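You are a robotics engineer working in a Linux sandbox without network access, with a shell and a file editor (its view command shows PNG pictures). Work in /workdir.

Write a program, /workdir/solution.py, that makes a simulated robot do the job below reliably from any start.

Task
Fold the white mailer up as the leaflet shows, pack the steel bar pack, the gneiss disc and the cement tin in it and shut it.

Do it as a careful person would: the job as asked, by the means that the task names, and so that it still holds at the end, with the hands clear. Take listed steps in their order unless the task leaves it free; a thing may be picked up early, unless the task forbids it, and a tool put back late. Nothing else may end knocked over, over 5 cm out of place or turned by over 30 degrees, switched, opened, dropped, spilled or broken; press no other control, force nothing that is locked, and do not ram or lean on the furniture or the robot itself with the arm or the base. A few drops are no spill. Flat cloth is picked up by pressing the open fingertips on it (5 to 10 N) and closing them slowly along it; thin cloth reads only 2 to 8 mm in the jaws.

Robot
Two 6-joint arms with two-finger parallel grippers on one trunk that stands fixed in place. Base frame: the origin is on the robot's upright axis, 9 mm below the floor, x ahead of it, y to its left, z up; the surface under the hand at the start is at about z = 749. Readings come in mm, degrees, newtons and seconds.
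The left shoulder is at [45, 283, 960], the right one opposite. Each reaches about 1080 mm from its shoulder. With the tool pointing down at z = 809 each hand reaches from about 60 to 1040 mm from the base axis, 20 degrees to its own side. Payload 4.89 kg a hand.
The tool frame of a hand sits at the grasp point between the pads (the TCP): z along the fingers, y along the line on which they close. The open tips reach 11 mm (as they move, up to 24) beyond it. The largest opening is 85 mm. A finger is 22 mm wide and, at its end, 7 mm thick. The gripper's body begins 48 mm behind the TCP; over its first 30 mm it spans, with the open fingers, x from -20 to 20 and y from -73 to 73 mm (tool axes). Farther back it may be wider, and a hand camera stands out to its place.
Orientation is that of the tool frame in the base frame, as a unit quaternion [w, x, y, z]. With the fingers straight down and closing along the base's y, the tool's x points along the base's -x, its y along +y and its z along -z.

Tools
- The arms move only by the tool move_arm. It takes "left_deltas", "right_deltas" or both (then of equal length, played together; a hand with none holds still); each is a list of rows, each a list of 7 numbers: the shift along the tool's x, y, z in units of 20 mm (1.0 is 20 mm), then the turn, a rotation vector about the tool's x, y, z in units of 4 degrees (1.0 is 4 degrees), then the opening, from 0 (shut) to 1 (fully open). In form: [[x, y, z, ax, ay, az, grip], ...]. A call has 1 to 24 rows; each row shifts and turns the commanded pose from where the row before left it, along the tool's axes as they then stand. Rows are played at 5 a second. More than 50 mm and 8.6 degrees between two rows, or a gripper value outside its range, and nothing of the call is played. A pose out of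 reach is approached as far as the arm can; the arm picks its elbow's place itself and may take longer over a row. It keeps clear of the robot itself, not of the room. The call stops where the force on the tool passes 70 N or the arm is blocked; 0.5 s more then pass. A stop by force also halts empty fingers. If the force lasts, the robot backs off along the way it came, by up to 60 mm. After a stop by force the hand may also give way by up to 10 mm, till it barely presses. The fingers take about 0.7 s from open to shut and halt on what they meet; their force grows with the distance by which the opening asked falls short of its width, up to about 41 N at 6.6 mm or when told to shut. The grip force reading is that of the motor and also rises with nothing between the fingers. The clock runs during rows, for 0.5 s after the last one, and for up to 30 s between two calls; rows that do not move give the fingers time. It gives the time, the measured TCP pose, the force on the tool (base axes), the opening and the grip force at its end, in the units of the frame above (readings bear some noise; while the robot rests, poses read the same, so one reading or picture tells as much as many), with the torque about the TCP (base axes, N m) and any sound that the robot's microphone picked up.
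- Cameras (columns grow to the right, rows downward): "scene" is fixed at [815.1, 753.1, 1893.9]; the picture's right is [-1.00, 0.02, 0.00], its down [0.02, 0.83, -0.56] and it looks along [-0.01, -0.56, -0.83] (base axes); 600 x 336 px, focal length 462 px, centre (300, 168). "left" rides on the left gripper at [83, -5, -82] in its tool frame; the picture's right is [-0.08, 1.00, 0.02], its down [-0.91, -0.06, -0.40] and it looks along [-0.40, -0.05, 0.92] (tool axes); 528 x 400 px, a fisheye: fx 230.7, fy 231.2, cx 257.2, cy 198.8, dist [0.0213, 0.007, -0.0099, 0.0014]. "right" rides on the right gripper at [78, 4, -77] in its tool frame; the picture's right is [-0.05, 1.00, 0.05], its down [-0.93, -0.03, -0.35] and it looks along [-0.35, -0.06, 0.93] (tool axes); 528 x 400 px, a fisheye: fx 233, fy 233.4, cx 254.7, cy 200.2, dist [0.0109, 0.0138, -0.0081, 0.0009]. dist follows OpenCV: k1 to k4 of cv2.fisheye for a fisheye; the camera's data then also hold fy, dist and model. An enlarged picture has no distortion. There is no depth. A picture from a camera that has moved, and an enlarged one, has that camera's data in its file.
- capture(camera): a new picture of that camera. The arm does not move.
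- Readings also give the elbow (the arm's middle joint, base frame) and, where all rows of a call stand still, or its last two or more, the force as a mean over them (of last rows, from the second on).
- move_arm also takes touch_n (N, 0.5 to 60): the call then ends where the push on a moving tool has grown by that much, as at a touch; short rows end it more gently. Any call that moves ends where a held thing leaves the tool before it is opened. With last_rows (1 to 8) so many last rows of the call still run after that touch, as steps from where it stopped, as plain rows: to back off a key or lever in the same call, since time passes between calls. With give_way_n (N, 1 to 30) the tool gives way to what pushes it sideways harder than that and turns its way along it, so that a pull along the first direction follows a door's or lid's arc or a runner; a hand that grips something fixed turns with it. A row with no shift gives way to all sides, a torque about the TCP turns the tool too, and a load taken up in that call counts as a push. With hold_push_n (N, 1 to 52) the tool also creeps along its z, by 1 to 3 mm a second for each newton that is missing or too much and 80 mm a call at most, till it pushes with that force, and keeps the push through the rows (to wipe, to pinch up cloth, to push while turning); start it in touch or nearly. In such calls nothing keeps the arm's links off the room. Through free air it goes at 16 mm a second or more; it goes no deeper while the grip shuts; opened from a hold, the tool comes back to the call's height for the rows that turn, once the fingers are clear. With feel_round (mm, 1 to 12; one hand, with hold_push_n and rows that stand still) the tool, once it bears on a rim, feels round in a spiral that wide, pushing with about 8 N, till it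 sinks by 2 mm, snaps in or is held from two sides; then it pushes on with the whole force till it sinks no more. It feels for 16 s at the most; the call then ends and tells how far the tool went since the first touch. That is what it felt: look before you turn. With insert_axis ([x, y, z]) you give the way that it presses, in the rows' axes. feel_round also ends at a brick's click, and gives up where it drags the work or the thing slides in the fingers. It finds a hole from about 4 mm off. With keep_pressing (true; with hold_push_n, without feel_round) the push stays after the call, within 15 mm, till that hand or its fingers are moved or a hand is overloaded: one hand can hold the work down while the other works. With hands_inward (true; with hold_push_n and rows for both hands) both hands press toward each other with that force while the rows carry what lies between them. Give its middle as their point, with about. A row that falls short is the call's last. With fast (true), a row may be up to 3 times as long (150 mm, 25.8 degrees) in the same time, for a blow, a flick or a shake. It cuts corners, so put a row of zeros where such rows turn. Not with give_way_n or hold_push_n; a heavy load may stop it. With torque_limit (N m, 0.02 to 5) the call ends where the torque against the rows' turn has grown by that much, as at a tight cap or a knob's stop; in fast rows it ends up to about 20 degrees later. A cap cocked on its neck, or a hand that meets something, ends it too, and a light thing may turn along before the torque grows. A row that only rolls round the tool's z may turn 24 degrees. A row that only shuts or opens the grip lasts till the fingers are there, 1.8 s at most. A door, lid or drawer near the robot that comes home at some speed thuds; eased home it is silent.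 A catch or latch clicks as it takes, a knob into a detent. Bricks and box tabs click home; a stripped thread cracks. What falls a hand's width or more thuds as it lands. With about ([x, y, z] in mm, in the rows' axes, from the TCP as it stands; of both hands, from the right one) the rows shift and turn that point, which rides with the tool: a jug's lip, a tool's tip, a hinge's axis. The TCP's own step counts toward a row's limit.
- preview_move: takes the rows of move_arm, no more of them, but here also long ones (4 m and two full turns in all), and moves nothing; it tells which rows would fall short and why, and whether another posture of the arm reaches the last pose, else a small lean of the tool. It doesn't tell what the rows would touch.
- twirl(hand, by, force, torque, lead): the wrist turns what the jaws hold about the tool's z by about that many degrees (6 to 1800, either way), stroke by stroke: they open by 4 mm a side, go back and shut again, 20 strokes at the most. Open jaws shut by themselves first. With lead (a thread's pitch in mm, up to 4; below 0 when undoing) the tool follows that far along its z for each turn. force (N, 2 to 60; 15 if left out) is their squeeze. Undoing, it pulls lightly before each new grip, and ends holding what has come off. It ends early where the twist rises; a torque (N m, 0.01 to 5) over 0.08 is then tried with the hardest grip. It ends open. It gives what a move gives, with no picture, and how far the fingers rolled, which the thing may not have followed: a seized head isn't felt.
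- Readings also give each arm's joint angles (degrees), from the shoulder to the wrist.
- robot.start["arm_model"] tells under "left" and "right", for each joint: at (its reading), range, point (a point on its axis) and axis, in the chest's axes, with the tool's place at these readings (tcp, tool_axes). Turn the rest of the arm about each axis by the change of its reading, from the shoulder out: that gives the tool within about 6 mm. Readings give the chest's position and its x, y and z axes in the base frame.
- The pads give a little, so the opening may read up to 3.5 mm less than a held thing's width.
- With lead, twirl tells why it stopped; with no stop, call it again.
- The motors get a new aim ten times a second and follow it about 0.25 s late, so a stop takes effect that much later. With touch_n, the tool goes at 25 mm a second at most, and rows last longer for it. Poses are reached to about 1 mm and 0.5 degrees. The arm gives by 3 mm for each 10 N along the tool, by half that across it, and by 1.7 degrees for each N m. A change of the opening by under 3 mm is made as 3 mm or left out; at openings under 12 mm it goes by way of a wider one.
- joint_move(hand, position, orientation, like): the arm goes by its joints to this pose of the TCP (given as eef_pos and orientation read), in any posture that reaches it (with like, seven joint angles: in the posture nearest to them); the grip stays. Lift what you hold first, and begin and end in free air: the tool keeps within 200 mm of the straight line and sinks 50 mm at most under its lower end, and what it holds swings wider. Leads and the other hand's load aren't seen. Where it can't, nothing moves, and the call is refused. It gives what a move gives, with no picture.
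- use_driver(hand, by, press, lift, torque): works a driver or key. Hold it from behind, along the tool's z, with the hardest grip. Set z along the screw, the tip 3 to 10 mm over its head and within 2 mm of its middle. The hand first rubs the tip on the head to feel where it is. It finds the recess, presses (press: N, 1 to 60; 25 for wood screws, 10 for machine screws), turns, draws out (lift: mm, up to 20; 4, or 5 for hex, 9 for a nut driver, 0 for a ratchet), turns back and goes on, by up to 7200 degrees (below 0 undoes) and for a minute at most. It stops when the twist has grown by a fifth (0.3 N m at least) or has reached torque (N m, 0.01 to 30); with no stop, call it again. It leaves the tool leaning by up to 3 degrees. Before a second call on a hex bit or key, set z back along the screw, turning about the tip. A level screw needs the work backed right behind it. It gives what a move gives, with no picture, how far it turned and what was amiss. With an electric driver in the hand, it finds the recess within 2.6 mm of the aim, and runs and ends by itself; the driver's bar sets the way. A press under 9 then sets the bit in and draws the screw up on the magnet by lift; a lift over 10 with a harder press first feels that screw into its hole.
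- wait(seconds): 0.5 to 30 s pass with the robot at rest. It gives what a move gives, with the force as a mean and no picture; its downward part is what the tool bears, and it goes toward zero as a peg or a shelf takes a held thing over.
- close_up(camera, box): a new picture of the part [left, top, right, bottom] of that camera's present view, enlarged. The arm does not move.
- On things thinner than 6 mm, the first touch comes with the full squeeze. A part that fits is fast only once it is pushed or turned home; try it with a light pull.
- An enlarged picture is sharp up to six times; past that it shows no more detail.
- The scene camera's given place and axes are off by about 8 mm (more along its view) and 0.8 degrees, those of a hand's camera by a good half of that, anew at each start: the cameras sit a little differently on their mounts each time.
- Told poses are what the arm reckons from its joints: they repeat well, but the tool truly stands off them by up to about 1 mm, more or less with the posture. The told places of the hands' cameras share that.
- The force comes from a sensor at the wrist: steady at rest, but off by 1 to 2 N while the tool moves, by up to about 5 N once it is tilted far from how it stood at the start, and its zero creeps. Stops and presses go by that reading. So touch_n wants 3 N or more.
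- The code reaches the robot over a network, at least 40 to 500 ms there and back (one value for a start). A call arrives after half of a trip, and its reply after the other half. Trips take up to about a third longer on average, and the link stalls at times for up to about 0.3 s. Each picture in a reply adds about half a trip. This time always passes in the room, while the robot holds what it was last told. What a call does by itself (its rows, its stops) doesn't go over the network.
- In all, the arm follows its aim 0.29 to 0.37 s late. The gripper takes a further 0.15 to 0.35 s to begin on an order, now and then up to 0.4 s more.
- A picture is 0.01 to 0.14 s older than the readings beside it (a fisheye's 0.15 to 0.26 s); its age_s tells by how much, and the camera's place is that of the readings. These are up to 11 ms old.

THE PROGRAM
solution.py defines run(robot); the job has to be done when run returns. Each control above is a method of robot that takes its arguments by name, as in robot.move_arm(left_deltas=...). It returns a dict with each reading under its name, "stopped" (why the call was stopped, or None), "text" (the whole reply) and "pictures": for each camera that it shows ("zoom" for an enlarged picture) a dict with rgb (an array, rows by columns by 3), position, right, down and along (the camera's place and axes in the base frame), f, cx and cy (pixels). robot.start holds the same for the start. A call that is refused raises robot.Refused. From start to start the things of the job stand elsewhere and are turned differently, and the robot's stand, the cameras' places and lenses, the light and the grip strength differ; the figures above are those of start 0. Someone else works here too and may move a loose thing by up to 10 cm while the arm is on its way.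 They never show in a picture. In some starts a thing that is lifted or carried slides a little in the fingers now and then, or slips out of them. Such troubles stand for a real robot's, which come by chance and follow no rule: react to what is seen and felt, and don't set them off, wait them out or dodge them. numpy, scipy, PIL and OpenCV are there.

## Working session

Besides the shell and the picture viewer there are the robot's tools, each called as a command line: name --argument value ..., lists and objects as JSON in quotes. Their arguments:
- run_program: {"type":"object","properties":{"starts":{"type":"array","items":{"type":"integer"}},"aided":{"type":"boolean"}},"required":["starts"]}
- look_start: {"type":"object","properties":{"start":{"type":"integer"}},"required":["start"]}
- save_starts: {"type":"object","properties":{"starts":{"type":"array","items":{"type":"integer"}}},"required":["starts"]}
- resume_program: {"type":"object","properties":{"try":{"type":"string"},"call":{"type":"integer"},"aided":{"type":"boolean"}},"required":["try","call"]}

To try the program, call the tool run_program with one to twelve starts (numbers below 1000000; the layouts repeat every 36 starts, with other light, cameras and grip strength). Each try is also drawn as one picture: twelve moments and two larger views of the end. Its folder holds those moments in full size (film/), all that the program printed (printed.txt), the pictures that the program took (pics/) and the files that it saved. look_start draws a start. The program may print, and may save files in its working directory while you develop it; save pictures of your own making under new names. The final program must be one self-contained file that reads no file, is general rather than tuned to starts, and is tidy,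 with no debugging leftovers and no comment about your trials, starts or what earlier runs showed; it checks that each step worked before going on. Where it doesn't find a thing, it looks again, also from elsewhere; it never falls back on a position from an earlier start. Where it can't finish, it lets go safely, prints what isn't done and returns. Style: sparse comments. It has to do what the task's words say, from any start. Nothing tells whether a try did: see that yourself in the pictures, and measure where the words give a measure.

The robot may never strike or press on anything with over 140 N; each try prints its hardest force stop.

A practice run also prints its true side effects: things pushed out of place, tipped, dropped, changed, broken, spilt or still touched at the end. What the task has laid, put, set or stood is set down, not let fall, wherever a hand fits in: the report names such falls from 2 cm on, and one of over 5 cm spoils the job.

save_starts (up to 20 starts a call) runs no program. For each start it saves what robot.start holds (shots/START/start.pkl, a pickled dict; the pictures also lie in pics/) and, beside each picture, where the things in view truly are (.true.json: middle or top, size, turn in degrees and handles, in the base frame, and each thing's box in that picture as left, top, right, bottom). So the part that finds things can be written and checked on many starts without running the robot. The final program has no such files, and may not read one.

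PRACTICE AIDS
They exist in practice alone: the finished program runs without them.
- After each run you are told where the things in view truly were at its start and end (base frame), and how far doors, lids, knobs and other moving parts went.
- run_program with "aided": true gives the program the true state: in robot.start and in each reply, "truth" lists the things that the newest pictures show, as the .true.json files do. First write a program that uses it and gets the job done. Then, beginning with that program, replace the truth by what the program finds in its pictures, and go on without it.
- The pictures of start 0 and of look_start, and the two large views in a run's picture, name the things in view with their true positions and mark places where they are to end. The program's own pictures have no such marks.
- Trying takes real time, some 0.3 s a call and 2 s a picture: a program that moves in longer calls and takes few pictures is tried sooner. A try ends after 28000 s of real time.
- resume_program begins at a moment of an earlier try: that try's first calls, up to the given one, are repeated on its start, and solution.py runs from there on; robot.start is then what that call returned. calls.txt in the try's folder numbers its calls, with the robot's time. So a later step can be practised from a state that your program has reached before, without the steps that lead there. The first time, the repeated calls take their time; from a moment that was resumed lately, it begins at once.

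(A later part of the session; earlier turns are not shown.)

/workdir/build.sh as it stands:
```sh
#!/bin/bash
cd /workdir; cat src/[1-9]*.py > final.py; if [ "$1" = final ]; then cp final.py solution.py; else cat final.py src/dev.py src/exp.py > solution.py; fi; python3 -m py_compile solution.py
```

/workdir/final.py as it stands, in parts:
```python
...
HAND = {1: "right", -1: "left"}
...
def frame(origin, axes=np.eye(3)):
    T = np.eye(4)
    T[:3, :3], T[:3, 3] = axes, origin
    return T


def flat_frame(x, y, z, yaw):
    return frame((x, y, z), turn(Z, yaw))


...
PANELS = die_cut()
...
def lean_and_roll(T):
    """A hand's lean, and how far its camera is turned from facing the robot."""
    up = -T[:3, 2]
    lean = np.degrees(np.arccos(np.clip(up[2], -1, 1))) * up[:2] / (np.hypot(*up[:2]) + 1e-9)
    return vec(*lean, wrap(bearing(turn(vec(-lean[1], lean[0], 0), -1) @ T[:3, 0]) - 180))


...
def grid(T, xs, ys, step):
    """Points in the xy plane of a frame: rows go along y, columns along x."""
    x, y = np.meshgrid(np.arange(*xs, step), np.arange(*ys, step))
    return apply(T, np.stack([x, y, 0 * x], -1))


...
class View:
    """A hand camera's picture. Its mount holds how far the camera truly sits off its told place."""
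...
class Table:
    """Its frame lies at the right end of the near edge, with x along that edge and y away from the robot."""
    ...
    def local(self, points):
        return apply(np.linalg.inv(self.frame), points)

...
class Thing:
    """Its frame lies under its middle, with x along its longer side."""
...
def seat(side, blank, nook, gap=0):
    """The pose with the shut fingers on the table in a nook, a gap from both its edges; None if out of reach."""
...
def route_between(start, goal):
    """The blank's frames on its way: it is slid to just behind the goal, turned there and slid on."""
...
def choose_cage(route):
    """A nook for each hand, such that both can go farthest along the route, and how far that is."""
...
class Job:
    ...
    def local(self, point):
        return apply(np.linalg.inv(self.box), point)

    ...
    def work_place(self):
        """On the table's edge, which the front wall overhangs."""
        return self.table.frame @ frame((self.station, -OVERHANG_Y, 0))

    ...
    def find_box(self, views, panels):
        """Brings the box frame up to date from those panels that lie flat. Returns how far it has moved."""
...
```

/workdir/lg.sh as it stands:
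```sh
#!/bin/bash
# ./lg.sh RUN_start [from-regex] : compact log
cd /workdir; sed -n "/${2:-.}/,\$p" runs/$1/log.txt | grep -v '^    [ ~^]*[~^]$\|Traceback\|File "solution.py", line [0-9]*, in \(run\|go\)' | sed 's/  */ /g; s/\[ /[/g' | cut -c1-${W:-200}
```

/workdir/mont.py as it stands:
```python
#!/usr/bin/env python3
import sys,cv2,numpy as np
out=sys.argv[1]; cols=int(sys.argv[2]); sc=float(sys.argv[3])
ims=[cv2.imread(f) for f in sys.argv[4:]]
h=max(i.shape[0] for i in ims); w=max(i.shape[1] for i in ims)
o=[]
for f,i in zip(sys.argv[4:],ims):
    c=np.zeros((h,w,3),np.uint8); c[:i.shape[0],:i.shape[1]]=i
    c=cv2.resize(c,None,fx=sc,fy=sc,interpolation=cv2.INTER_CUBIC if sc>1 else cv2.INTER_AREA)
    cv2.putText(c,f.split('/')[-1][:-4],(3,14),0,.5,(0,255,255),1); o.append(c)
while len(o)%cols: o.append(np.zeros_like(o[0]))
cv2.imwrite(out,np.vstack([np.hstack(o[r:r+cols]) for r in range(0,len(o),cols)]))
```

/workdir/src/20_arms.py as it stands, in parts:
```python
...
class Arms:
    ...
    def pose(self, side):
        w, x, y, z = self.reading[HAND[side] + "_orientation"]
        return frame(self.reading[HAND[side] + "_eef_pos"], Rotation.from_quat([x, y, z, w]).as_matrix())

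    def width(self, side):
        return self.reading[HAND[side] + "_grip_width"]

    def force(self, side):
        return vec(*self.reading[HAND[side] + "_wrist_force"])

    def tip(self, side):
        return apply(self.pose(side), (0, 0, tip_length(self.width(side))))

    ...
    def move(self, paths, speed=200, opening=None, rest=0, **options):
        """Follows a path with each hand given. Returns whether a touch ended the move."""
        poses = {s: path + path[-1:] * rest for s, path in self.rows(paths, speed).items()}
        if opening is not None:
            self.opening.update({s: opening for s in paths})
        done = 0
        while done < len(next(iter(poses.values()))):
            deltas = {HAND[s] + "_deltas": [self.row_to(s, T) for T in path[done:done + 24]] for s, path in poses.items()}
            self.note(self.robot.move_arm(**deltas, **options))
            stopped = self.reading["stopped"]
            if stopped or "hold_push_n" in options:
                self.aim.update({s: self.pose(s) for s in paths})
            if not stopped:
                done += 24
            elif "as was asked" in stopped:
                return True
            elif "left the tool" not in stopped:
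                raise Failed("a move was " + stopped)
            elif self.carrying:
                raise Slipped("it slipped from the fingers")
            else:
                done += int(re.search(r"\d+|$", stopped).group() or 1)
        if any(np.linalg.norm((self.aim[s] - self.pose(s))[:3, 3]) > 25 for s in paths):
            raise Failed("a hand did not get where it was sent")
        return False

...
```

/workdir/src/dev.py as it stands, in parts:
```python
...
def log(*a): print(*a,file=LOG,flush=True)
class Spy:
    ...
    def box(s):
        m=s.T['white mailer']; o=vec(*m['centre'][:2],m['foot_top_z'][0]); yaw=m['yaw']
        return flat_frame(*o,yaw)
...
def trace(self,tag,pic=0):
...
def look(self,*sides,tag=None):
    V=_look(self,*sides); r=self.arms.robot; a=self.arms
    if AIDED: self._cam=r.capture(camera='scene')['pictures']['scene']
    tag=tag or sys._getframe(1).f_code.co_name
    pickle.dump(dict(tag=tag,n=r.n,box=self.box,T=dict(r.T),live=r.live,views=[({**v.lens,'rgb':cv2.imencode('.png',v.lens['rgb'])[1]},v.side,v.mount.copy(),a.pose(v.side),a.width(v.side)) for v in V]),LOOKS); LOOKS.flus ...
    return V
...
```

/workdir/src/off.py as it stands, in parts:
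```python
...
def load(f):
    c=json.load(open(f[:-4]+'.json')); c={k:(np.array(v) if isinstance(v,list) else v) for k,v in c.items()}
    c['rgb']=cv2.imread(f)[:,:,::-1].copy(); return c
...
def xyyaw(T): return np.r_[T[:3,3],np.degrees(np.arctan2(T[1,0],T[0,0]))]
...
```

```bash
cd /workdir && ./lg.sh 031_start1 'state placed' | head -70; ./lg.sh 031_start14 'state ears' | head -50; ls runs/031_start1 runs/031_start1/pics | head -100 | tr '\n' ' '
```

```text
== state placed call 70
 74 131.1 tipped l[0 -122 -7] e2 w85 F[0 1 3] r[111 285 24] e1 w0 F[-1 -1 0] box [0 -4 0 14] fw=-4
 75 133.2 under l[0 -122 -7] e2 w85 F[0 1 3] r[69 264 24] e1 w0 F[-1 -2 0] box [-1 -4 0 14] fw=-4
 76 136.7 resting l[1 -30 16] e2 w85 F[-1 4 0] r[69 264 24] e1 w0 F[0 -1 0] box [-1 -2 1 6] bw=3 l=2
 78 138.7 pressed l[1 -30 11] e0 w86 F[1 4 33] r[69 264 24] e1 w0 F[0 -2 0] box [-1 -2 1 0] bw=9 fw=1 l=7
 80 143.3 upright l[1 -30 11] e0 w86 F[0 4 36] r[68 71 190] e1 w0 F[0 0 1] box [-1 -2 1 0] bw=84 fw=1 l=10 tf=1
 81 146.9 pushed l[1 -30 11] e0 w86 F[1 5 35] r[1 26 34] e5 w0 F[4 8 10] box [-1 -2 1 0] bw=140 fw=1 lbe=-10 l=-2 rbe=-10 tf=1
 83 153.8 held l[1 -30 11] e0 w86 F[1 3 35] r[1 25 33] e5 w0 F[2 7 8] box [-1 -2 1 0] bw=141 fw=1 lbe=-14 l=-3 rbe=-14 tf=1
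 85 159.5 back done l[1 -30 11] e0 w86 F[1 4 36] r[220 -70 171] e1 w0 F[0 0 0] box [-1 -2 1 0] bw=81 fw=1
 94 176.9 pushed l[-40 -30 29] e7 w0 F[1 -15 8] r[28 15 4] e1 w0 F[8 0 36] box [-2 0 0 0] bw=80 fw=142 lfe=-13 rfe=-13
 96 183.8 held l[-40 -29 27] e5 w0 F[-1 -10 5] r[28 15 4] e1 w0 F[8 1 36] box [-2 0 0 0] bw=80 fw=146 lfe=-26 rfe=-26
 97 188.9 front done l[-219 -71 171] e2 w0 F[-1 0 0] r[28 15 4] e1 w0 F[9 0 36] box [-2 0 0 0] bw=80 fw=86 lfe=-10 rfe=-10
103 198.0 ear l[-64 -38 20] e1 w0 F[-2 0 0] r[28 15 4] e1 w0 F[8 0 36] box [-2 0 0 0] bw=80 fw=80 lfe=162 rfe=-10
105 203.9 ear done l[-190 0 111] e1 w0 F[-2 0 0] r[28 15 4] e2 w0 F[8 0 36] box [-3 -1 0 0] bw=80 fw=80 rfe=-10
107 212.8 ear l[-65 38 21] e2 w0 F[-2 0 0] r[27 15 4] e2 w0 F[7 0 35] box [-3 0 0 0] bw=75 fw=80 lbe=158 lfe=93 rfe=-10
109 220.5 ear done l[-191 -1 111] e2 w0 F[-1 0 1] r[27 15 3] e2 w0 F[4 0 35] box [-3 0 0 0] bw=75 fw=80 lbe=91 rfe=-10
 box agreed 0.91
124 244.2 ear l[-30 0 3] e0 w0 F[4 -6 31] r[64 -39 21] e1 w0 F[0 0 0] box [-1 -1 0 0] bw=75 fw=78 lbe=91 lfe=93 rfe=159
126 250.1 ear done l[-30 0 3] e0 w0 F[3 -6 31] r[191 -1 111] e1 w0 F[0 -1 0] box [-1 0 0 0] bw=75 fw=78 lbe=91 lfe=93 rfe=93
128 258.1 ear l[-30 0 3] e0 w0 F[4 -6 30] r[64 39 21] e1 w0 F[1 -1 0] box [-1 0 0 0] bw=71 fw=78 lbe=91 lfe=93 rbe=156 rfe=93
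130 265.6 ear done l[-30 0 3] e1 w0 F[3 -5 30] r[191 -1 111] e1 w0 F[-1 0 0] box [-1 0 0 0] bw=71 fw=78 lbe=91 lfe=93 rbe=90 rfe=93
 box agreed 0.95
== state ears call 141
144 284.3 pinched l[-221 -70 170] e1 w0 F[0 0 0] r[50 -61 42] e1 w3 F[-1 -1 0] box [0 0 0 0] bw=71 fw=90 lbe=91 lfe=93 rbe=90 rfe=92
145 285.5 shifted l[-221 -70 170] e1 w0 F[-1 0 0] r[50 -61 42] e1 w3 F[-1 -1 0] box [0 0 0 0] bw=71 fw=90 lbe=91 lfe=93 rbe=90 rfe=92
147 286.9 lifted l[-221 -70 170] e1 w0 F[-1 0 0] r[53 -61 71] e1 w3 F[0 -1 0] box [-1 0 0 12] bw=71 fw=79 lfe=93 rbe=90 rfe=92 row=3
148 289.7 under l[-230 6 6] e1 w0 F[-2 1 0] r[53 -61 71] e1 w3 F[0 -1 0] box [-1 0 0 12] bw=71 fw=79 lbe=91 lfe=93 rbe=90 rfe=92 row=4
149 291.1 lowered l[-230 7 6] e1 w0 F[-3 1 0] r[50 -61 42] e1 w3 F[0 0 1] box [0 0 0 0] bw=71 fw=90 lbe=91 lfe=93 liw=4 low=10 lwt=5 rbe=90 rfe=92
151 293.6 raised l[-134 -1 101] e1 w0 F[-2 0 0] r[50 -61 42] e1 w3 F[1 -1 0] box [0 0 0 0] bw=71 fw=90 lbe=91 lfe=93 liw=7 low=74 lwt=7 rbe=90 rfe=92
154 298.6 level l[-84 0 73] e2 w54 F[-1 -1 3] r[51 -61 42] e1 w3 F[1 0 -1] box [0 1 0 0] bw=71 fw=90 lbe=99 lfe=93 liw=30 low=90 lwt=52 rbe=90 rfe=92
158 306.0 upright l[-84 0 72] e1 w53 F[-2 0 1] r[131 71 136] e1 w0 F[0 -1 0] box [2 -8 -6 0] bw=82 fw=90 lbe=92 lfe=93 liw=32 low=90 lwt=54 l=2 rbe=90 rlw=2 tf=1
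159 308.4 rolled l[-94 0 29] e1 w53 F[1 0 1] r[131 71 136] e1 w0 F[0 -1 0] box [3 -9 -6 0] bw=82 fw=86 lbe=89 lfe=91 liw=80 low=88 lwt=71 l=1 rbe=90 rlw=2 tf=1
160 310.0 near l[-95 0 19] e1 w35 F[0 0 2] r[131 71 136] e1 w0 F[0 -1 0] box [0 -9 -6 0] bw=82 fw=86 lbe=90 lfe=90 liw=89 low=89 lwt=73 l=1 rbe=90 rlw=2 tf=1
161 312.6 shut l[-95 -1 18] e1 w17 F[0 -4 3] r[131 71 136] e2 w0 F[0 0 0] box [7 -7 -5 0] bw=83 fw=86 lbe=90 lfe=90 liw=114 low=90 lwt=66 l=3 rbe=90 rlw=2 tf=1
162 315.6 righted l[-100 0 20] e1 w10 F[0 -2 -1] r[131 71 136] e2 w0 F[0 0 0] box [0 -2 -2 2] bw=83 fw=86 lbe=90 lfe=90 liw=119 low=90 lwt=61 l=5 rbe=90 rlw=6 tf=1
163 317.0 lean l[-101 1 23] e2 w12 F[0 -4 3] r[130 71 136] e1 w0 F[1 1 0] box [0 0 -2 2] bw=83 fw=86 lbe=90 lfe=90 liw=113 low=90 lwt=66 l=6 rbe=90 rlw=8 tf=1
164 318.2 lean l[-102 1 24] e3 w14 F[-1 -4 3] r[130 71 136] e1 w0 F[1 0 -1] box [0 0 -2 2] bw=83 fw=86 lbe=90 lfe=90 liw=111 low=90 lwt=69 l=7 rbe=90 rlw=8 tf=1
165 319.5 lean l[-103 1 23] e3 w16 F[0 -3 4] r[130 71 136] e1 w0 F[0 1 -1] box [0 -1 -2 2] bw=84 fw=86 lbe=90 lfe=90 liw=109 low=90 lwt=71 l=7 rbe=90 rlw=8 tf=1
169 327.1 tamp l[-100 0 55] e2 w9 F[0 -1 0] r[130 70 136] e1 w0 F[0 0 1] box [2 -4 -2 7] bw=91 fw=86 lbe=90 lfe=90 liw=121 llw=-1 low=90 lwt=58 l=3 rbe=89 rlw=5
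 box agreed 0.35
 j.fold_tray(); j.save_state('tray')
 File "solution.py", line 1448, in fold_tray
 self.find_box(self.look(tag='left'), [(name, 1) for name in ('outer', 'top', 'inner')])
 File "solution.py", line 942, in find_box
 raise Failed("the mailer was lost from sight")
<run_path>.Failed: the mailer was lost from sight

176 335.5 error l[-105 26 164] e11 w9 F[-1 0 -1] r[334 105 171] e2 w0 F[0 0 0] box [-3 40 9 20] bw=91 fw=86 lfe=90 liw=120 llw=-1 low=90 lwt=60 l=1 rfe=92 riw=1 rwt=1 tf=1
== state ears call 254
257 346.5 pinched l[-219 -70 170] e1 w0 F[1 1 1] r[50 -61 42] e1 w3 F[-2 -1 2] box [-1 1 -1 0] bw=72 fw=90 lbe=90 lfe=94 rbe=89 rfe=91
258 347.4 shifted l[-219 -70 170] e1 w0 F[1 1 1] r[50 -61 42] e1 w3 F[-2 -1 2] box [-1 1 -1 0] bw=72 fw=90 lbe=90 lfe=94 rbe=89 rfe=91
260 348.6 lifted l[-219 -70 170] e1 w0 F[1 1 1] r[53 -61 71] e1 w3 F[0 0 3] box [-1 0 -1 12] bw=72 fw=79 lfe=94 rbe=89 rfe=90 row=3
261 350.7 under l[-230 8 7] e1 w0 F[-3 3 1] r[54 -61 71] e1 w3 F[2 -1 3] box [0 -1 -1 12] bw=72 fw=79 lbe=90 lfe=94 rbe=89 rfe=90 row=4
262 351.9 lowered l[-229 7 7] e1 w0 F[-1 2 0] r[49 -61 42] e1 w3 F[0 0 2] box [-1 1 0 0] bw=72 fw=90 lbe=90 lfe=94 liw=5 low=10 lwt=5 rbe=89 rfe=90
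264 355.0 raised l[-132 0 101] e1 w0 F[-1 1 1] r[49 -61 42] e1 w3 F[-1 1 2] box [-1 1 -1 0] fw=90 lbe=90 lfe=94 liw=6 low=76 lwt=7 rbe=89 rfe=90
267 358.9 level l[-82 0 72] e2 w53 F[-1 -1 4] r[50 -61 42] e1 w3 F[1 0 1] box [0 2 -1 0] bw=72 fw=90 lbe=99 lfe=94 liw=31 low=90 lwt=52 rbe=89 rfe=90
271 365.8 upright l[-83 0 71] e1 w53 F[-1 0 2] r[130 70 135] e1 w0 F[-1 0 3] box [2 -7 -7 0] bw=82 fw=90 lbe=91 lfe=94 liw=33 low=90 lwt=54 l=2 rbe=89 rlw=2
272 367.4 rolled l[-92 0 29] e3 w53 F[1 -1 3] r[130 70 135] e1 w0 F[-1 0 3] box [3 -8 -7 0] bw=83 fw=85 lbe=90 lfe=92 liw=78 low=89 lwt=71 l=1 rbe=89 rlw=2
273 369.4 near l[-93 0 19] e2 w34 F[1 -1 1] r[130 70 135] e1 w0 F[-1 0 3] box [4 -7 -7 0] bw=83 fw=85 lbe=89 lfe=89 liw=92 low=89 lwt=71 l=1 rbe=89 rlw=2
274 370.9 shut l[-92 -1 19] e3 w16 F[1 -3 4] r[130 70 136] e1 w0 F[-1 1 3] box [10 -4 -5 0] bw=84 fw=85 lbe=90 lfe=90 liw=113 low=90 lwt=66 l=5 rbe=89 rlw=3
275 373.6 righted l[-99 0 20] e1 w10 F[1 -2 1] r[130 70 135] e1 w0 F[-1 1 3] box [2 0 -2 1] bw=84 fw=85 lbe=90 lfe=90 liw=121 low=90 lwt=59 l=7 rbe=89 rlw=8
276 374.7 lean l[-99 1 24] e4 w11 F[0 -3 8] r[130 70 136] e1 w0 F[0 1 2] box [2 1 -2 2] bw=84 fw=85 lbe=90 lfe=90 liw=115 low=90 lwt=64 l=8 rbe=89 rlw=9
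277 375.6 lean l[-99 1 25] e5 w13 F[0 -4 8] r[130 70 136] e1 w0 F[0 1 3] box [2 1 -2 2] bw=84 fw=85 lbe=90 lfe=90 liw=109 low=90 lwt=71 l=8 rbe=89 rlw=9
278 376.6 lean l[-100 1 25] e5 w15 F[0 -3 9] r[130 70 135] e1 w0 F[0 1 2] box [2 1 -2 2] bw=84 fw=85 lbe=90 lfe=90 liw=102 low=90 lwt=79 l=8 rbe=89 rlw=8
 >> 279 heard: click, click
282 382.0 tamp l[-98 0 66] e11 w0 F[1 -5 22] r[130 70 136] e1 w0 F[-1 0 3] box [2 -3 -6 0] bw=88 fw=88 lbe=90 lfe=90 liw=100 low=90 lwt=81 l=1 rbe=89 rlw=1
 box agreed 0.98
== state left call 288
291 396.3 pinched l[-48 -61 41] e2 w3 F[-1 1 1] r[222 -47 171] e1 w0 F[-1 0 3] box [-1 1 0 0] bw=88 fw=89 lbe=90 liw=100 low=90 lwt=80 rbe=89 rfe=90 rlw=1
292 397.2 shifted l[-48 -61 41] e2 w3 F[0 1 1] r[222 -47 171] e1 w0 F[-1 0 2] box [-1 1 0 0] bw=88 fw=90 lbe=90 liw=100 low=90 lwt=80 rbe=89 rfe=90 rlw=1
294 398.1 lifted l[-52 -61 57] e1 w3 F[0 2 0] r[222 -47 171] e1 w0 F[-1 0 2] box [-1 0 0 5] bw=88 fw=90 lbe=90 liw=100 low=90 lwt=80 rfe=90 rlw=1
 !! room right -2
 j.fold_tray(); j.save_state('tray')
 File "solution.py", line 1450, in fold_tray
 self.roll_side(1)
 File "solution.py", line 1228, in roll_side
 self.go(s, self.at((s * 262, 0, 110), (s * 15, 0)), push(14, 150), push(15, 131), opening=0)
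 return self.arms.move({side: list(path)}, **options)
 File "solution.py", line 260, in move
 raise Failed("a hand did not get where it was sent")
<run_path>.Failed: a hand did not get where it was sent

296 399.9 error l[-52 -61 57] e1 w3 F[0 2 0] r[254 -4 53] e53 w0 F[-1 0 2] box [-2 0 0 5] bw=88 fw=90 lbe=90 liw=100 low=90 lwt=80
runs/031_start1: calls.txt film film.png log.txt looks.pkl pics printed.txt solution.py state_ears.pkl state_placed.pkl  runs/031_start1/pics: 000_left.json 000_left.png 000_right.json 000_right.png 000_scene.json 000_scene.png 004_right.json 004_right.png 005_left.json 005_left.png 006_scene.json 006_scene.png 010_right.json 010_right.png 011_left.json 011_left.png 012_scene.json 012_scene.png 015_right.json 015_right.png 017_left.json 017_left.png 018_scene.json 018_scene.png 026_right.json 026_right.png 027_scene.json 027_scene.png 043_left.json 043_left.png 044_scene.json 044_scene.png 060_right.json 060_right.png 061_left.json 061_left.png 062_scene.json 062_scene.png 073_right.json 073_right.png 074_left.json 074_left.png 075_scene.json 075_scene.png 079_right.json 079_right.png 080_left.json 080_left.png 081_scene.json 081_scene.png 084_right.json 084_right.png 086_left.json 086_left.png 087_scene.json 087_scene.png 092_zoom.json 092_zoom.png 097_zoom.json 097_zoom.png 099_zoom.json 099_zoom.png 103_zoom.json 103_zoom.png 106_zoom.json 106_zoom.png 110_right.json 110_right.png 111_left.json 111_left.png 112_scene.json 112_scene.png 118_zoom.json 118_zoom.png 122_right.json 122_right.png 123_left.json 123_left.png 124_scene.json 124_scene.png 138_right.json 138_right.png 139_left.json 139_left.png 140_scene.json 140_scene.png 144_right.json 
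```

```bash
cd /workdir && ./lg.sh 025_start0 | tail -60; ls runs/025_start0/pics | tr '\n' ' '
```

```text
 1 233.0 lean2 l[-49 -63 40] e1 w3 F[-4 1 -2] r[100 0 24] e4 w9 F[2 -1 10] box [1 1 1 0] fw=90 lfe=90 liw=92 low=90 lwt=87 rbe=90 rfe=90 riw=115 rlw=2 row=90 rwt=65
 2 234.0 lean4 l[-49 -62 40] e1 w3 F[-6 2 -2] r[100 1 24] e4 w10 F[7 -6 16] box [0 1 1 0] fw=90 lfe=90 liw=92 low=90 lwt=87 rbe=90 rfe=90 riw=114 rlw=2 row=90 rwt=66
 3 235.0 lean6 l[-49 -62 40] e1 w3 F[-3 2 -2] r[100 1 23] e4 w11 F[5 -3 11] box [0 1 1 0] fw=90 lfe=90 liw=92 low=90 lwt=87 rbe=90 rfe=90 riw=110 rlw=2 row=90 rwt=70
 4 236.1 lean8 l[-49 -62 41] e1 w3 F[-3 1 0] r[101 1 23] e4 w12 F[4 -2 7] box [0 1 1 0] fw=90 lfe=90 liw=92 low=90 lwt=87 rbe=90 rfe=90 riw=105 rlw=2 row=90 rwt=76
 >> 5 heard: click, click
 5 237.1 lean10 l[-49 -62 41] e1 w3 F[-4 2 -3] r[101 1 23] e4 w14 F[5 -4 9] box [0 1 1 0] fw=90 lfe=90 liw=92 low=90 lwt=87 rbe=90 rfe=90 riw=100 rlw=2 row=90 rwt=80
 6 238.7 open l[-49 -62 41] e1 w3 F[0 0 1] r[103 1 20] e1 w30 F[0 -1 0] box [1 0 0 0] fw=90 lfe=90 liw=92 low=90 lwt=87 rbe=90 rfe=90 riw=98 rlw=2 row=90 rwt=81
 9 243.4 tamp l[-49 -62 40] e1 w3 F[-2 1 0] r[97 -1 66] e13 w0 F[4 -4 31] box [1 0 0 0] fw=90 lfe=90 liw=92 low=90 lwt=87 rbe=90 rfe=90 riw=86 rlw=2 row=90 rwt=94
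 10 244.6 tamped l[-49 -62 41] e1 w3 F[0 0 0] r[99 -1 100] e1 w0 F[0 -1 0] box [1 0 0 0] fw=90 lfe=90 liw=92 low=90 lwt=87 rbe=90 rfe=90 riw=86 rlw=2 row=90 rwt=93
 13 252.6 end l[-220 -68 170] e2 w40 F[0 0 1] r[219 -70 170] e1 w0 F[-1 0 0] box [1 0 0 0] lfe=90 liw=92 low=90 lwt=87 rbe=90 rfe=90 riw=86 rlw=2 row=90 rwt=93
180_right.json 180_right.png 181_zoom.json 181_zoom.png 182_scene.json 182_scene.png 183_zoom.json 183_zoom.png 
```

```bash
cd /workdir && ./lg.sh 031_start29 'state placed' | head -30; grep -v '^$' runs/031_start29/printed.txt | head; ./lg.sh 031_start7 | tail -42; ./lg.sh 031_start14 | head -64 | cut -c1-150
```

```text
== state placed call 84
 88 123.0 tipped l[0 -121 -7] e1 w85 F[-1 0 4] r[110 285 24] e0 w0 F[-1 2 0] box [-1 -5 0 16] fw=-4
 89 124.4 under l[0 -121 -7] e1 w85 F[0 0 4] r[68 264 23] e1 w0 F[-1 2 0] box [-1 -5 0 16] fw=-4
 90 127.3 resting l[-1 -29 33] e19 w85 F[0 1 1] r[68 264 23] e1 w0 F[-1 2 0] box [-7 -4 3 5] l=1
 92 128.2 pressed l[-1 -29 31] e0 w85 F[-1 1 1] r[68 264 23] e1 w0 F[-1 2 -1] box [-7 -4 3 5] l=1
 >> 93 the left forearm leant on something, up to 23 N
 >> 93 stops so far: 1
 >> 93 stopped in row 1 (left hand): the arm was blocked (arm near the robot's body); the commanded pose is now the measured one
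 j.fold_tray(); j.save_state('tray')
 File "solution.py", line 1430, in fold_tray
 self.raise_back()
 File "solution.py", line 1161, in raise_back
 self.go(1, *path, speed=130)
 return self.arms.move({side: list(path)}, **options)
 File "solution.py", line 254, in move
 raise Failed("a move was " + stopped)
<run_path>.Failed: a move was stopped in row 1 (left hand): the arm was blocked (arm near the robot's body); the commanded pose is now the measured one

 94 128.9 error l[-1 -29 29] e2 w85 F[0 2 1] r[68 263 23] e0 w0 F[-1 2 -1] box [-7 -4 4 5] l=1
 spot steel bar pack [0.45]
 spot cement tin [0.39]
 spot gneiss disc [0.06]
 spot steel bar pack [0.45]
 spot cement tin [0.39]
 spot gneiss disc [0.06]
 18 31.4 survey l[20 13 292] e1 w0 F[-1 0 0] r[444 59 290] e0 w0 F[0 -1 0] box [0 1 0 0] 
z err -0.4 station -245.0 1200.0 {1: array([4. , 1. , -2.7, 0.5, 0.1, 0.1]), -1: array([-3.4, 1.1, 3.9, -0.1, -0.1, 0. ])}
 thing steel bar pack err [-1.5 0. ] size [64.3 46.1] [70. 45. 16.] yaw err 0
 thing cement tin err [1.4 2.7] size [50.1 50.1] [51. 51. 18.] 
 thing gneiss disc err [-0. 1.5] size [53.6 53.6] [53. 53. 17.] 
 park gneiss disc -1 180 0 [-223.2 479.4 0. ]
 spot gneiss disc [0.06, 0.03]
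 thing gneiss disc err [0.1 0.4] size [50.8 50.8] [53. 53. 17.] 
 29 53.3 set down l[458 243 4] e7 w52 F[0 1 5] r[1062 -235 263] e1 w85 F[0 -1 0] box [0 1 0 0] 
 park cement tin -1 180 0 [-842.9 258.5 0. ]
 spot cement tin [0.49]
 thing cement tin err [0.5 -0.6] size [49.8 49.8] [51. 51. 18.] 
 >> 40 stopped in row 6 (left hand): the held thing left the tool; the commanded pose is now the measured one
 spot cement tin [0.51]
 park cement tin -1 180 0 [-842.9 258.5 0. ]
 spot cement tin [0.4]
 thing cement tin err [0.7 -0. ] size [49.9 49.9] [51. 51. 18.] 
 56 96.8 set down l[-195 149 4] e0 w51 F[-1 0 1] r[1062 -234 263] e1 w85 F[0 -1 0] box [0 1 0 0] 
 cage {1: ('front', 1), -1: ('wing', -1)} 32 32
 box agreed 0.99
 66 114.1 down l[-146 136 0] e0 w0 F[0 0 2] r[170 -84 0] e3 w0 F[0 0 1] box [1 -1 0 0] 
 69 122.7 slid l[-129 134 3] e3 w0 F[-1 3 10] r[164 -76 3] e3 w0 F[1 0 0] box [-44 2 -2 0] 
 box agreed 0.96
 box agreed 1.0
 j.place_blank(); j.save_state('placed')
 File "solution.py", line 995, in place_blank
 self.study_blank()
 File "solution.py", line 984, in study_blank
 raise Failed("the table's edge was not found")
<run_path>.Failed: the table's edge was not found

 86 141.3 error l[-171 110 169] e1 w0 F[0 1 0] r[168 109 173] e3 w0 F[0 1 0] box [0 -1 0 0] 
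 spot steel bar pack [0.46]
 spot cement tin [0.4]
 spot gneiss disc [0.08]
 spot steel bar pack [0.42]
 spot cement tin [0.4]
 spot gneiss disc [0.08]
 18 26.0 survey l[-6 49 293] e1 w0 F[0 0 0] r[364 -190 292] e1 w0 F[-1 1 0] box [0 1 0 0] 
z err -0.8 station -485.0 1195.0 {1: array([0.8, -2.4, -3.2, 0.2, 0.2, 0.3]), -1: array([-3.7, -1.1, 3.4, 0.1, 0.3, 0.3])}
 thing steel bar pack err [0.5 -1.5] size [66.6 40.6] [67. 43. 18.] yaw err 0
 thing cement tin err [-0.1 0.1] size [52.6 52.6] [52. 52. 17.] 
 thing gneiss disc err [-0.2 0.2] size [56.2 56.2] [56. 56. 18.] 
 park cement tin 1 180 0 [-130.9 195.3 0. ]
 spot cement tin [0.36]
 thing cement tin err [1.3 0.4] size [50.2 50.2] [52. 52. 17.] 
 park cement tin 1 180 0 [-130.9 195.3 0. ]
 spot cement tin [0.5]
 thing cement tin err [0.4 0.3] size [51.4 51.4] [52. 52. 17.] 
 park cement tin 1 180 0 [-130.9 175.3 0. ]
 spot cement tin [0.36]
 thing cement tin err [1.2 0.2] size [50.2 50.2] [52. 52. 17.] 
 42 57.6 set down l[-640 -334 262] e1 w85 F[1 -1 0] r[312 -321 2] e0 w52 F[0 1 1] box [0 1 0 0] 
 park gneiss disc 1 180 0 [-131. 55.3 0. ]
 spot gneiss disc [0.07]
 thing gneiss disc err [1.4 0.8] size [54.9 54.9] [56. 56. 18.] 
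 55 75.6 set down l[-640 -334 262] e1 w85 F[0 0 0] r[220 -397 2] e0 w55 F[0 1 2] box [0 1 0 0] 
 cage {1: ('wing', 1), -1: ('wing', -1)} 25 25
 box agreed 0.97
 65 88.8 down l[-149 137 0] e0 w0 F[0 0 1] r[147 137 0] e0 w0 F[0 1 1] box [0 1 -1 0] 
 67 94.5 slid l[-120 136 3] e3 w0 F[0 5 7] r[129 133 3] e3 w0 F[0 3 7] box [41 35 35 0] 
 box agreed 0.88
 cage {1: ('wing', 1), -1: ('wing', -1)} 12 12
 box agreed 0.94
 81 106.6 down l[-146 139 0] e0 w0 F[0 0 1] r[148 138 0] e0 w0 F[0 0 1] box [-1 0 0 0] 
 83 110.3 slid l[-121 136 3] e3 w0 F[0 4 6] r[128 134 3] e4 w0 F[1 5 8] box [37 21 28 0] 
 box agreed 0.91
 cage {1: ('wing', 1), -1: ('wing', -1)} 11 11
 box agreed 0.92
 97 122.3 down l[-146 139 0] e0 w0 F[0 0 1] r[147 139 0] e0 w0 F[0 0 0] box [-1 0 0 0] 
 99 125.8 slid l[-120 136 3] e3 w0 F[1 4 5] r[129 134 3] e3 w0 F[0 4 7] box [31 14 22 0] 
 box agreed 0.89
 cage {1: ('wing', 1), -1: ('wing', -1)} 10 10
 box agreed 0.93
113 137.6 down l[-145 139 0] e0 w0 F[0 0 1] r[147 139 0] e0 w0 F[-1 1 1] box [-1 0 0 0] 
115 140.8 slid l[-121 136 3] e3 w0 F[0 3 5] r[129 133 0] e0 w0 F[-1 1 0] box [8 -7 5 0] 
 box agreed 0.93
 box agreed 1.0
131 155.5 studied l[-170 109 170] e1 w0 F[0 0 0] r[170 110 170] e1 w0 F[0 -1 0] box [-1 -1 0 0] 
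 cage {1: ('wing', 1), -1: ('wing', -1)} 6 6
 box agreed 0.85
139 164.9 down l[-140 139 0] e0 w0 F[0 0 1] r[148 138 0] e0 w0 F[0 1 0] box [0 -1 0 0] 
141 167.6 slid l[-120 134 0] e1 w0 F[0 0 0] r[129 133 0] e0 w0 F[-1 0 0] box [1 1 0 0] 
 box agreed 0.91
 box agreed 1.0
157 182.8 studied l[-171 112 170] e1 w0 F[1 0 0] r[169 111 170] e1 w0 F[0 0 1] box [-1 0 0 0] 
 cage {1: ('wing', 1), -1: ('wing', -1)} 4 4
 box agreed 0.91
165 192.7 down l[-139 138 0] e3 w0 F[1 -1 3] r[147 138 0] e0 w0 F[-1 0 0] box [-1 -1 0 0] 
167 195.1 slid l[-120 133 0] e1 w0 F[1 1 0] r[129 132 0] e1 w0 F[0 0 0] box [2 1 0 0] 
 box agreed 0.91
 box agreed 1.0
183 210.0 studied l[-169 110 170] e2 w0 F[0 0 0] r[170 110 170] e1 w0 F[0 0 1] box [0 0 0 0] 
== state placed call 183
187 220.1 tipped l[2 -121 -8] e2 w85 F[1 1 5] r[110 285 25] e1 w0 F[-2 0 3] box [-1 -6 0 17] fw=-4
188 221.5 under l[2 -122 -8] e2 w85 F[1 -1 4] r[68 263 24] e1 w0 F[-1 0 3] box [-1 -6 0 17] fw=-4
```

```bash
cd /workdir && cat >> src/off.py <<'EOF'
def looks(d):
    import final
    f=open(f'/workdir/runs/{d}/looks.pkl','rb'); out=[]
    while True:
        try: L=pickle.load(f)
        except Exception: return out
        L['V']=[final.View({**p,'rgb':cv2.imdecode(p['rgb'],1)},s,m,H,w) for p,s,m,H,w in L['views']]
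        if 'white mailer' in L['T']:
            m=L['T']['white mailer']; L['true']=final.flat_frame(*m['centre'][:2],L['box'][2,3] if L['box'] is not None else 0,m['yaw'])
        out.append(L)
EOF
cat > /tmp/a.py <<'EOF'
import sys; sys.path[:0]=['/workdir/src','/workdir']
from off import *; from final import *; import final
final.log=lambda *a:None
np.set_printoptions(precision=1,suppress=True,linewidth=200)
for d in ('031_start14','031_start7','031_start1','031_start29'):
  for L in looks(d):
    if L['tag']=='slide': print(d,L['n'],xyyaw(L['true']),[(v[1],lean_and_roll(v[3]).round()) for v in L['views']])
EOF
python3 /tmp/a.py; sed -n 60,70p runs/031_start14/calls.txt | cut -c1-200
```

```text
031_start14 62 [715.  -80.  738.2 -94. ] [(1, array([0., 0., 0.])), (-1, array([0., 0., 0.]))]
031_start14 73 [ 591.  -137.   738.2 -109. ] [(1, array([ 0., -0.,  0.])), (-1, array([-3.,  2., -0.]))]
031_start14 78 [ 591.  -137.   738.2 -109. ] [(1, array([ 0., -0.,  0.])), (-1, array([-0., -0., -0.]))]
031_start14 89 [ 586.  -125.   738.2 -116. ] [(1, array([ 0., -0.,  0.])), (-1, array([-2.,  2.,  0.]))]
031_start14 94 [ 586.  -125.   738.2 -116. ] [(1, array([ 0., -0.,  0.])), (-1, array([0., 0., 0.]))]
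031_start14 105 [ 587.  -115.   738.2 -122. ] [(1, array([-0.,  0.,  0.])), (-1, array([-3.,  2.,  0.]))]
031_start14 110 [ 587.  -115.   738.2 -122. ] [(1, array([-0.,  0.,  0.])), (-1, array([-0., -0.,  0.]))]
031_start14 121 [ 593.   -84.   738.2 -139. ] [(1, array([-0.,  0.,  0.])), (-1, array([-3.,  2.,  0.]))]
031_start14 136 [ 593.   -84.   738.2 -139. ] [(1, array([0., 0., 0.])), (-1, array([-0.,  0.,  0.]))]
031_start14 147 [ 605.   -94.   738.2 -145. ] [(1, array([0., 0., 0.])), (-1, array([-2.,  2.,  0.]))]
031_start14 162 [ 605.   -94.   738.2 -145. ] [(1, array([ 0., -0.,  0.])), (-1, array([-3.,  2.,  0.]))]
031_start14 173 [ 605.   -89.   738.2 -144. ] [(1, array([-0., -0.,  0.])), (-1, array([-3.,  2.,  0.]))]
031_start7 63 [571.  498.  747.6 -85. ] [(1, array([-0., -0.,  0.])), (-1, array([-0.,  0., -0.]))]
031_start7 75 [459.  177.  747.6 -99. ] [(1, array([-0., -0.,  0.])), (-1, array([ 0., -0.,  0.]))]
031_start1 49 [ 706.   129.   743.6 -124. ] [(1, array([-0.,  0.,  0.])), (-1, array([ 0.,  0., -0.]))]
031_start1 60 [ 681.   139.   743.6 -135. ] [(1, array([-0.,  0.,  0.])), (-1, array([ 0.,  0., -0.]))]
031_start29 63 [484.  442.  740.8 -88. ] [(1, array([-2., -2.,  0.])), (-1, array([ 0., -0., -0.]))]
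031_start29 74 [408.  134.  740.8 -99. ] [(1, array([ 0.,  0., -0.])), (-1, array([ 0., -0.,  0.]))]
60 83.7 s capture
61 83.8 s capture
62 83.8 s capture
63 85.2 s move_arm
64 87.0 s move_arm
65 88.8 s move_arm
66 90.1 s move_arm
67 94.5 s move_arm
68 95.6 s move_arm
69 97.1 s move_arm
70 98.2 s wait
```

```bash
cd /workdir && cat >> src/dev.py <<'EOF'
def resumed(robot):
    import base64,zlib
    r=Spy(robot); j=Job(r); s=pickle.loads(zlib.decompress(base64.b64decode(STATE)))
    j.box,j.mounts,j.station,j.flat=s['box'],s['mounts'],s['station'],s['flat']; j.angles=s.get('angles',{})
    j.table=Table.__new__(Table); j.table.__dict__.update(s['table']); t=j.table
    t.cells=grid(t.frame,(-t.length,0),(0,900),t.STEP); t.room=t.room.astype(float)*4
    for n,d in s['things'].items():
        j.things[n]=Thing.__new__(Thing); j.things[n].__dict__.update(d)
    j.__dict__.update(s.get('more',{}))
    for h in HAND:
        if j.arms.width(h)<5: j.arms.opening[h]=0
    j._cam=r.capture(camera='scene')['pictures']['scene']; globals()['AIDED']=bool(r.T)
    return r,j
EOF
cat > st.py <<'EOF'
#!/usr/bin/env python3
"""./st.py RUN_start tag : embeds a saved state for resumed()"""
import sys,pickle,base64,zlib,numpy as np
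s=pickle.load(open(f'/workdir/runs/{sys.argv[1]}/state_{sys.argv[2]}.pkl','rb')); s['table'].pop('cells'); s['table']['room']=np.uint8(np.minimum(s['table']['room'],200)/4)
open('/workdir/src/state.py','w').write('STATE=%r\n'%base64.b64encode(zlib.compress(pickle.dumps(s))))
EOF
chmod +x st.py; ./st.py 031_start14 placed; wc -c src/state.py
sed -i 's#src/dev.py src/exp.py#src/dev.py src/state.py src/exp.py#' build.sh
cp src/exp.py src/exp_full.py
python3 - <<'EOF'
import re
p='/workdir/src/20_arms.py'; s=open(p).read()
s=s.replace('''            if stopped or "hold_push_n" in options:
                self.aim.update({s: self.pose(s) for s in paths})
''','''            if stopped or "hold_push_n" in options:
                self.aim.update({s: self.pose(s) for s in (HAND if stopped else paths)})
''')
open(p,'w').write(s)
EOF
cat > src/exp.py <<'EOF'
def run(robot):
    r,j=resumed(robot); arms=j.arms
    try:
        z=j.box[2,3]; j.box=r.box(); j.box[2,3]=z; j.find_box(j.look(),PANELS)
        route=route_between(j.box,j.work_place()); nooks,count=choose_cage(route)
        def seats(blanks,gap,height): return {s:[frame(height*Z)@seat(s,b,nooks[s],gap) for b in blanks] for s in nooks}
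        arms.move(seats(route[:1],7,8)); j.trace('above')
        for h in (2,1,0,-1):
            arms.move(seats(route[:1],7,h),speed=10,rest=2); j.trace('h%d'%h); log([j.local(arms.tip(s)) for s in HAND],[arms.force(s) for s in HAND])
        arms.move(seats(route[:1],.7,0),speed=40); j.trace('in',1)
        for b in route[1:]:
            arms.move(seats([b],.7,0),speed=90); j.box=b; j.trace('step'); log([j.local(arms.tip(s)) for s in HAND],[arms.force(s) for s in HAND])
        j.trace('end',1)
    except Exception: log(traceback.format_exc()); j.trace('error',1)
EOF
./build.sh
```

```text
4158 src/state.py
```

resume_program --try "031_start14" --call 78 --aided true

```text
start 14: the program ran to its end; ended at 122 s after 24 calls; force stops 0; side effects: sp box left dust is still touched; sp box right back ear is still touched; picture: runs/032_start14/film.png
truly, at the start (base frame, mm): white mailer middle [715.0, -80.0, 740.0], turned -94.0 degrees; steel bar pack middle [912.0, 167.0, 748.0], turned -74.0 degrees; white mailer inside top [719.0, -80.0, 742.0], turned -94.0 degrees; gneiss disc middle [496.0, -153.0, 747.0], turned 33.0 degrees; cement tin middle [526.0, -284.0, 747.0], turned -110.0 degrees; white mailer left front ear middle [631.0, 53.0, 740.0], turned to -0.0 degrees (shut 90.0, open 0.0); white mailer left inner wall middle [727.0, 124.0, 740.0], turned to 0.0 degrees (shut 90.0, open 0.0); white mailer left wall top middle [725.0, 90.0, 740.0], turned to 0.0 degrees (shut 90.0, open 0.0); white mailer left outer wall middle [723.0, 55.0, 740.0], turned to 0.0 degrees (shut 90.0, open 0.0); white mailer right front ear middle [615.0, -201.0, 740.0], turned to -0.0 degrees (shut 90.0, open 0.0); white mailer right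 inner wall middle [702.0, -284.0, 740.0], turned to 0.0 degrees (shut 90.0, open 0.0); white mailer right wall top middle [704.0, -249.0, 740.0], turned to 0.0 degrees (shut 90.0, open 0.0); white mailer front wall middle [622.0, -74.0, 740.0], turned to 0.0 degrees (shut 90.0, open 0.0); white mailer left back ear middle [814.0, 42.0, 740.0], turned to 0.0 degrees (shut 90.0, open 0.0); white mailer right outer wall middle [706.0, -215.0, 740.0], turned to 0.0 degrees (shut 90.0, open 0.0); white mailer back wall middle [808.0, -86.0, 740.0], turned to -0.0 degrees (shut 90.0, open 0.0)
truly, at the end (base frame, mm): white mailer middle [598.0, -101.0, 740.0], turned -132.0 degrees; steel bar pack middle [912.0, 167.0, 748.0], turned -74.0 degrees; white mailer inside top [601.0, -104.0, 742.0], turned -132.0 degrees; white mailer right back ear middle [581.0, -257.0, 740.0], turned to -0.0 degrees (shut 90.0, open 0.0); white mailer left lid wing middle [813.0, -140.0, 740.0], turned to 0.0 degrees (shut 90.0, open 0.0); white mailer left back ear middle [752.0, -69.0, 740.0], turned to 0.1 degrees (shut 90.0, open 0.0); white mailer right lid wing middle [658.0, -311.0, 740.0], turned to 0.0 degrees (shut 90.0, open 0.0); white mailer right outer wall middle [508.0, -201.0, 740.0], turned to 0.0 degrees (shut 90.0, open 0.0); white mailer right wall top middle [484.0, -227.0, 740.0], turned to 0.2 degrees (shut 90.0, open 0.0); white mailer lid middle [735.0, -225.0, 740.0], turned to 0.0 degrees (shut 90.0, open 0.0); white mailer back wall middle [667.0, -164.0, 740.0], turned to -0.0 degrees (shut 90.0, open 0.0); white mailer right inner wall middle [461.0, -253.0, 740.0], turned to 0.0 degrees (shut 90.0, open 0.0); white mailer left outer wall middle [689.0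, -1.0, 740.0], turned to 0.0 degrees (shut 90.0, open 0.0); white mailer tuck flap middle [800.0, -284.0, 740.0], turned to 0.0 degrees (shut 90.0, open 0.0); white mailer left wall top middle [712.0, 25.0, 740.0], turned to 0.0 degrees (shut 90.0, open 0.0); white mailer left inner wall middle [735.0, 50.0, 740.0], turned to 0.0 degrees (shut 90.0, open 0.0)
truly, parts that move: white mailer left front ear turns from 90 (shut) to 0 (open) degrees: -0 at the start, -0 to -0 on the way, -0 at the end; white mailer left inner wall turns from 90 (shut) to 0 (open) degrees: 0 at the start, 0 to 0 on the way, 0 at the end; white mailer left wall top turns from 90 (shut) to 0 (open) degrees: 0 at the start, 0 to 0 on the way, 0 at the end; white mailer left outer wall turns from 90 (shut) to 0 (open) degrees: 0 at the start, 0 to 0 on the way, 0 at the end; white mailer right front ear turns from 90 (shut) to 0 (open) degrees: -0 at the start, -0 to -0 on the way, 0 at the end; white mailer right inner wall turns from 90 (shut) to 0 (open) degrees: 0 at the start, 0 to 0 on the way, 0 at the end; white mailer right wall top turns from 90 (shut) to 0 (open) degrees: 0 at the start, 0 to 0.2 on the way, 0.2 at the end; white mailer front wall turns from 90 (shut) to 0 (open) degrees: 0 at the start, 0 to 0 on the way, 0 at the end
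```

```bash
cd /workdir && ./lg.sh 032_start14 | sed 's/array//g; s/[(),]//g'; ls runs/032_start14/pics/*zoom.png
```

```text
 box agreed 0.93
 6 104.0 above l[-146 138 8] e1 w0 F[0 0 0] r[147 140 8] e1 w0 F[0 1 1] box [0 -1 0 0] 
 7 105.9 h2 l[-146 138 2] e1 w0 F[1 0 0] r[147 140 2] e1 w0 F[0 2 0] box [0 -1 0 0] 
[[147.2 139.8 2.4] [-146.1 138.5 1.6]] [[1.5 -0.3 0.4] [-0.1 -0.6 0.2]]
 8 107.2 h1 l[-146 138 1] e1 w0 F[0 0 0] r[147 140 2] e1 w0 F[0 1 0] box [0 -1 0 0] 
[[147.1 139.8 1.5] [-146.1 138.3 0.6]] [[1.2 -0.1 0.5] [-0.3 -0.3 0.5]]
 9 108.5 h0 l[-146 138 0] e1 w0 F[0 0 1] r[147 140 0] e1 w0 F[0 1 0] box [0 -1 0 0] 
[[147.1 139.6 0.3] [-145.8 138.5 -0.3]] [[0.5 -0.3 0.4] [-0.4 -0.1 0.6]]
 10 109.8 h-1 l[-146 139 0] e1 w0 F[1 0 3] r[147 140 0] e1 w0 F[1 0 1] box [0 -1 0 0] 
[[147.  139.6 -0.3] [-145.7 138.6 -0.4]] [[0.2 -0.8 1.1] [0.1 -0.7 3. ]]
 12 111.2 in l[-128 134 0] e0 w0 F[0 0 1] r[130 134 0] e1 w0 F[0 0 0] box [0 0 0 0] 
 13 112.2 step l[-128 133 0] e1 w0 F[0 -1 0] r[130 135 0] e1 w0 F[0 0 0] box [-1 -1 0 0] 
[[129.5 135.2 -0.2] [-128.2 132.7 -0.2]] [[-0.1 0.  -0.1] [-0.6 0.4 0. ]]
 14 113.1 step l[-128 134 1] e1 w0 F[-1 -1 2] r[129 135 1] e1 w0 F[0 1 1] box [2 -1 1 0] 
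[[129.2 135.1 0.7] [-127.8 134.1 0.9]] [[1.5 -0.3 1.3] [-0.7 1.2 2.1]]
 15 114.0 step l[-128 133 2] e2 w0 F[-2 -3 6] r[128 135 1] e1 w0 F[-1 1 3] box [3 -2 2 0] 
[[127.9 134.7 0.7] [-127.9 133.5 2. ]] [[1.6 0.4 2.7] [-1.7 3.1 5.6]]
 16 115.0 step l[-127 134 3] e2 w0 F[-2 -2 5] r[127 134 0] e0 w0 F[0 1 1] box [3 -5 3 0] 
[[127.3 134.4 -0.1] [-127.4 133.9 2.9]] [[1.1 -0.4 0.7] [-0.8 2.7 4.8]]
 17 115.9 step l[-126 134 3] e2 w0 F[-2 -3 7] r[128 134 0] e1 w0 F[0 1 0] box [5 -7 5 0] 
[[127.6 134.4 0.3] [-125.7 133.7 3. ]] [[0.9 -0.1 -0.1] [-1.1 3.4 6.7]]
 18 116.8 step l[-125 134 3] e2 w0 F[-2 -3 6] r[127 134 3] e3 w0 F[-2 2 5] box [8 -8 7 0] 
[[127.2 134.3 2.5] [-124.8 134.1 3.5]] [[3.2 0.2 5.3] [-1.  3.1 6. ]]
 19 117.7 step l[-123 134 3] e2 w0 F[-2 -4 6] r[127 135 3] e3 w0 F[-2 4 6] box [12 -7 10 0] 
[[126.8 134.6 2.5] [-123.5 133.8 3.3]] [[4.1 -1.5 6.4] [-1.  4.  6.5]]
 20 118.6 step l[-121 134 4] e2 w0 F[-2 -3 5] r[127 134 3] e3 w0 F[-2 3 7] box [16 -6 12 0] 
[[126.7 133.8 2.5] [-121.  134.3 4. ]] [[4.  -1.3 7.5] [-0.3 3.3 5. ]]
 21 119.5 step l[-120 136 3] e3 w0 F[1 3 4] r[127 135 3] e3 w0 F[0 4 6] box [16 0 12 0] 
[[127.  134.7 2.5] [-119.7 135.9 3.4]] [[2.3 -3.5 6. ] [0.6 -3.  4.4]]
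 22 120.5 step l[-120 136 3] e3 w0 F[1 3 5] r[127 134 3] e3 w0 F[0 4 5] box [15 4 12 0] 
[[127.4 134.4 2.6] [-120.3 136.3 3.5]] [[2.8 -3.1 5.4] [0.9 -3.  5. ]]
 23 121.4 step l[-120 136 3] e3 w0 F[0 3 6] r[127 134 3] e3 w0 F[0 5 7] box [14 8 12 0] 
[[127.5 134.3 2.7] [-120.5 135.7 2.9]] [[3.  -4.1 6.9] [2.1 -2.8 5.8]]
 24 121.4 end l[-120 136 3] e3 w0 F[0 3 6] r[127 134 3] e3 w0 F[0 5 7] box [15 7 12 0] 
runs/032_start14/pics/108_zoom.png
runs/032_start14/pics/122_zoom.png
```

```bash
cd /workdir && ls runs/032_start14/film runs/009_start0/pics/*zoom.png; ./mont.py pics/m.png 2 1 runs/032_start14/pics/108_zoom.png runs/032_start14/pics/122_zoom.png runs/009_start0/pics/003_zoom.png runs/009_start0/pics/007_zoom.png
```

```text
runs/009_start0/pics/003_zoom.png
runs/009_start0/pics/007_zoom.png
runs/009_start0/pics/010_zoom.png
runs/009_start0/pics/015_zoom.png
runs/009_start0/pics/018_zoom.png
runs/009_start0/pics/022_zoom.png

runs/032_start14/film:
00_0s.png
01_12s.png
02_26s.png
03_38s.png
04_50s.png
05_63s.png
06_83s.png
07_95s.png
08_101s.png
09_103s.png
10_115s.png
11_122s.png
```

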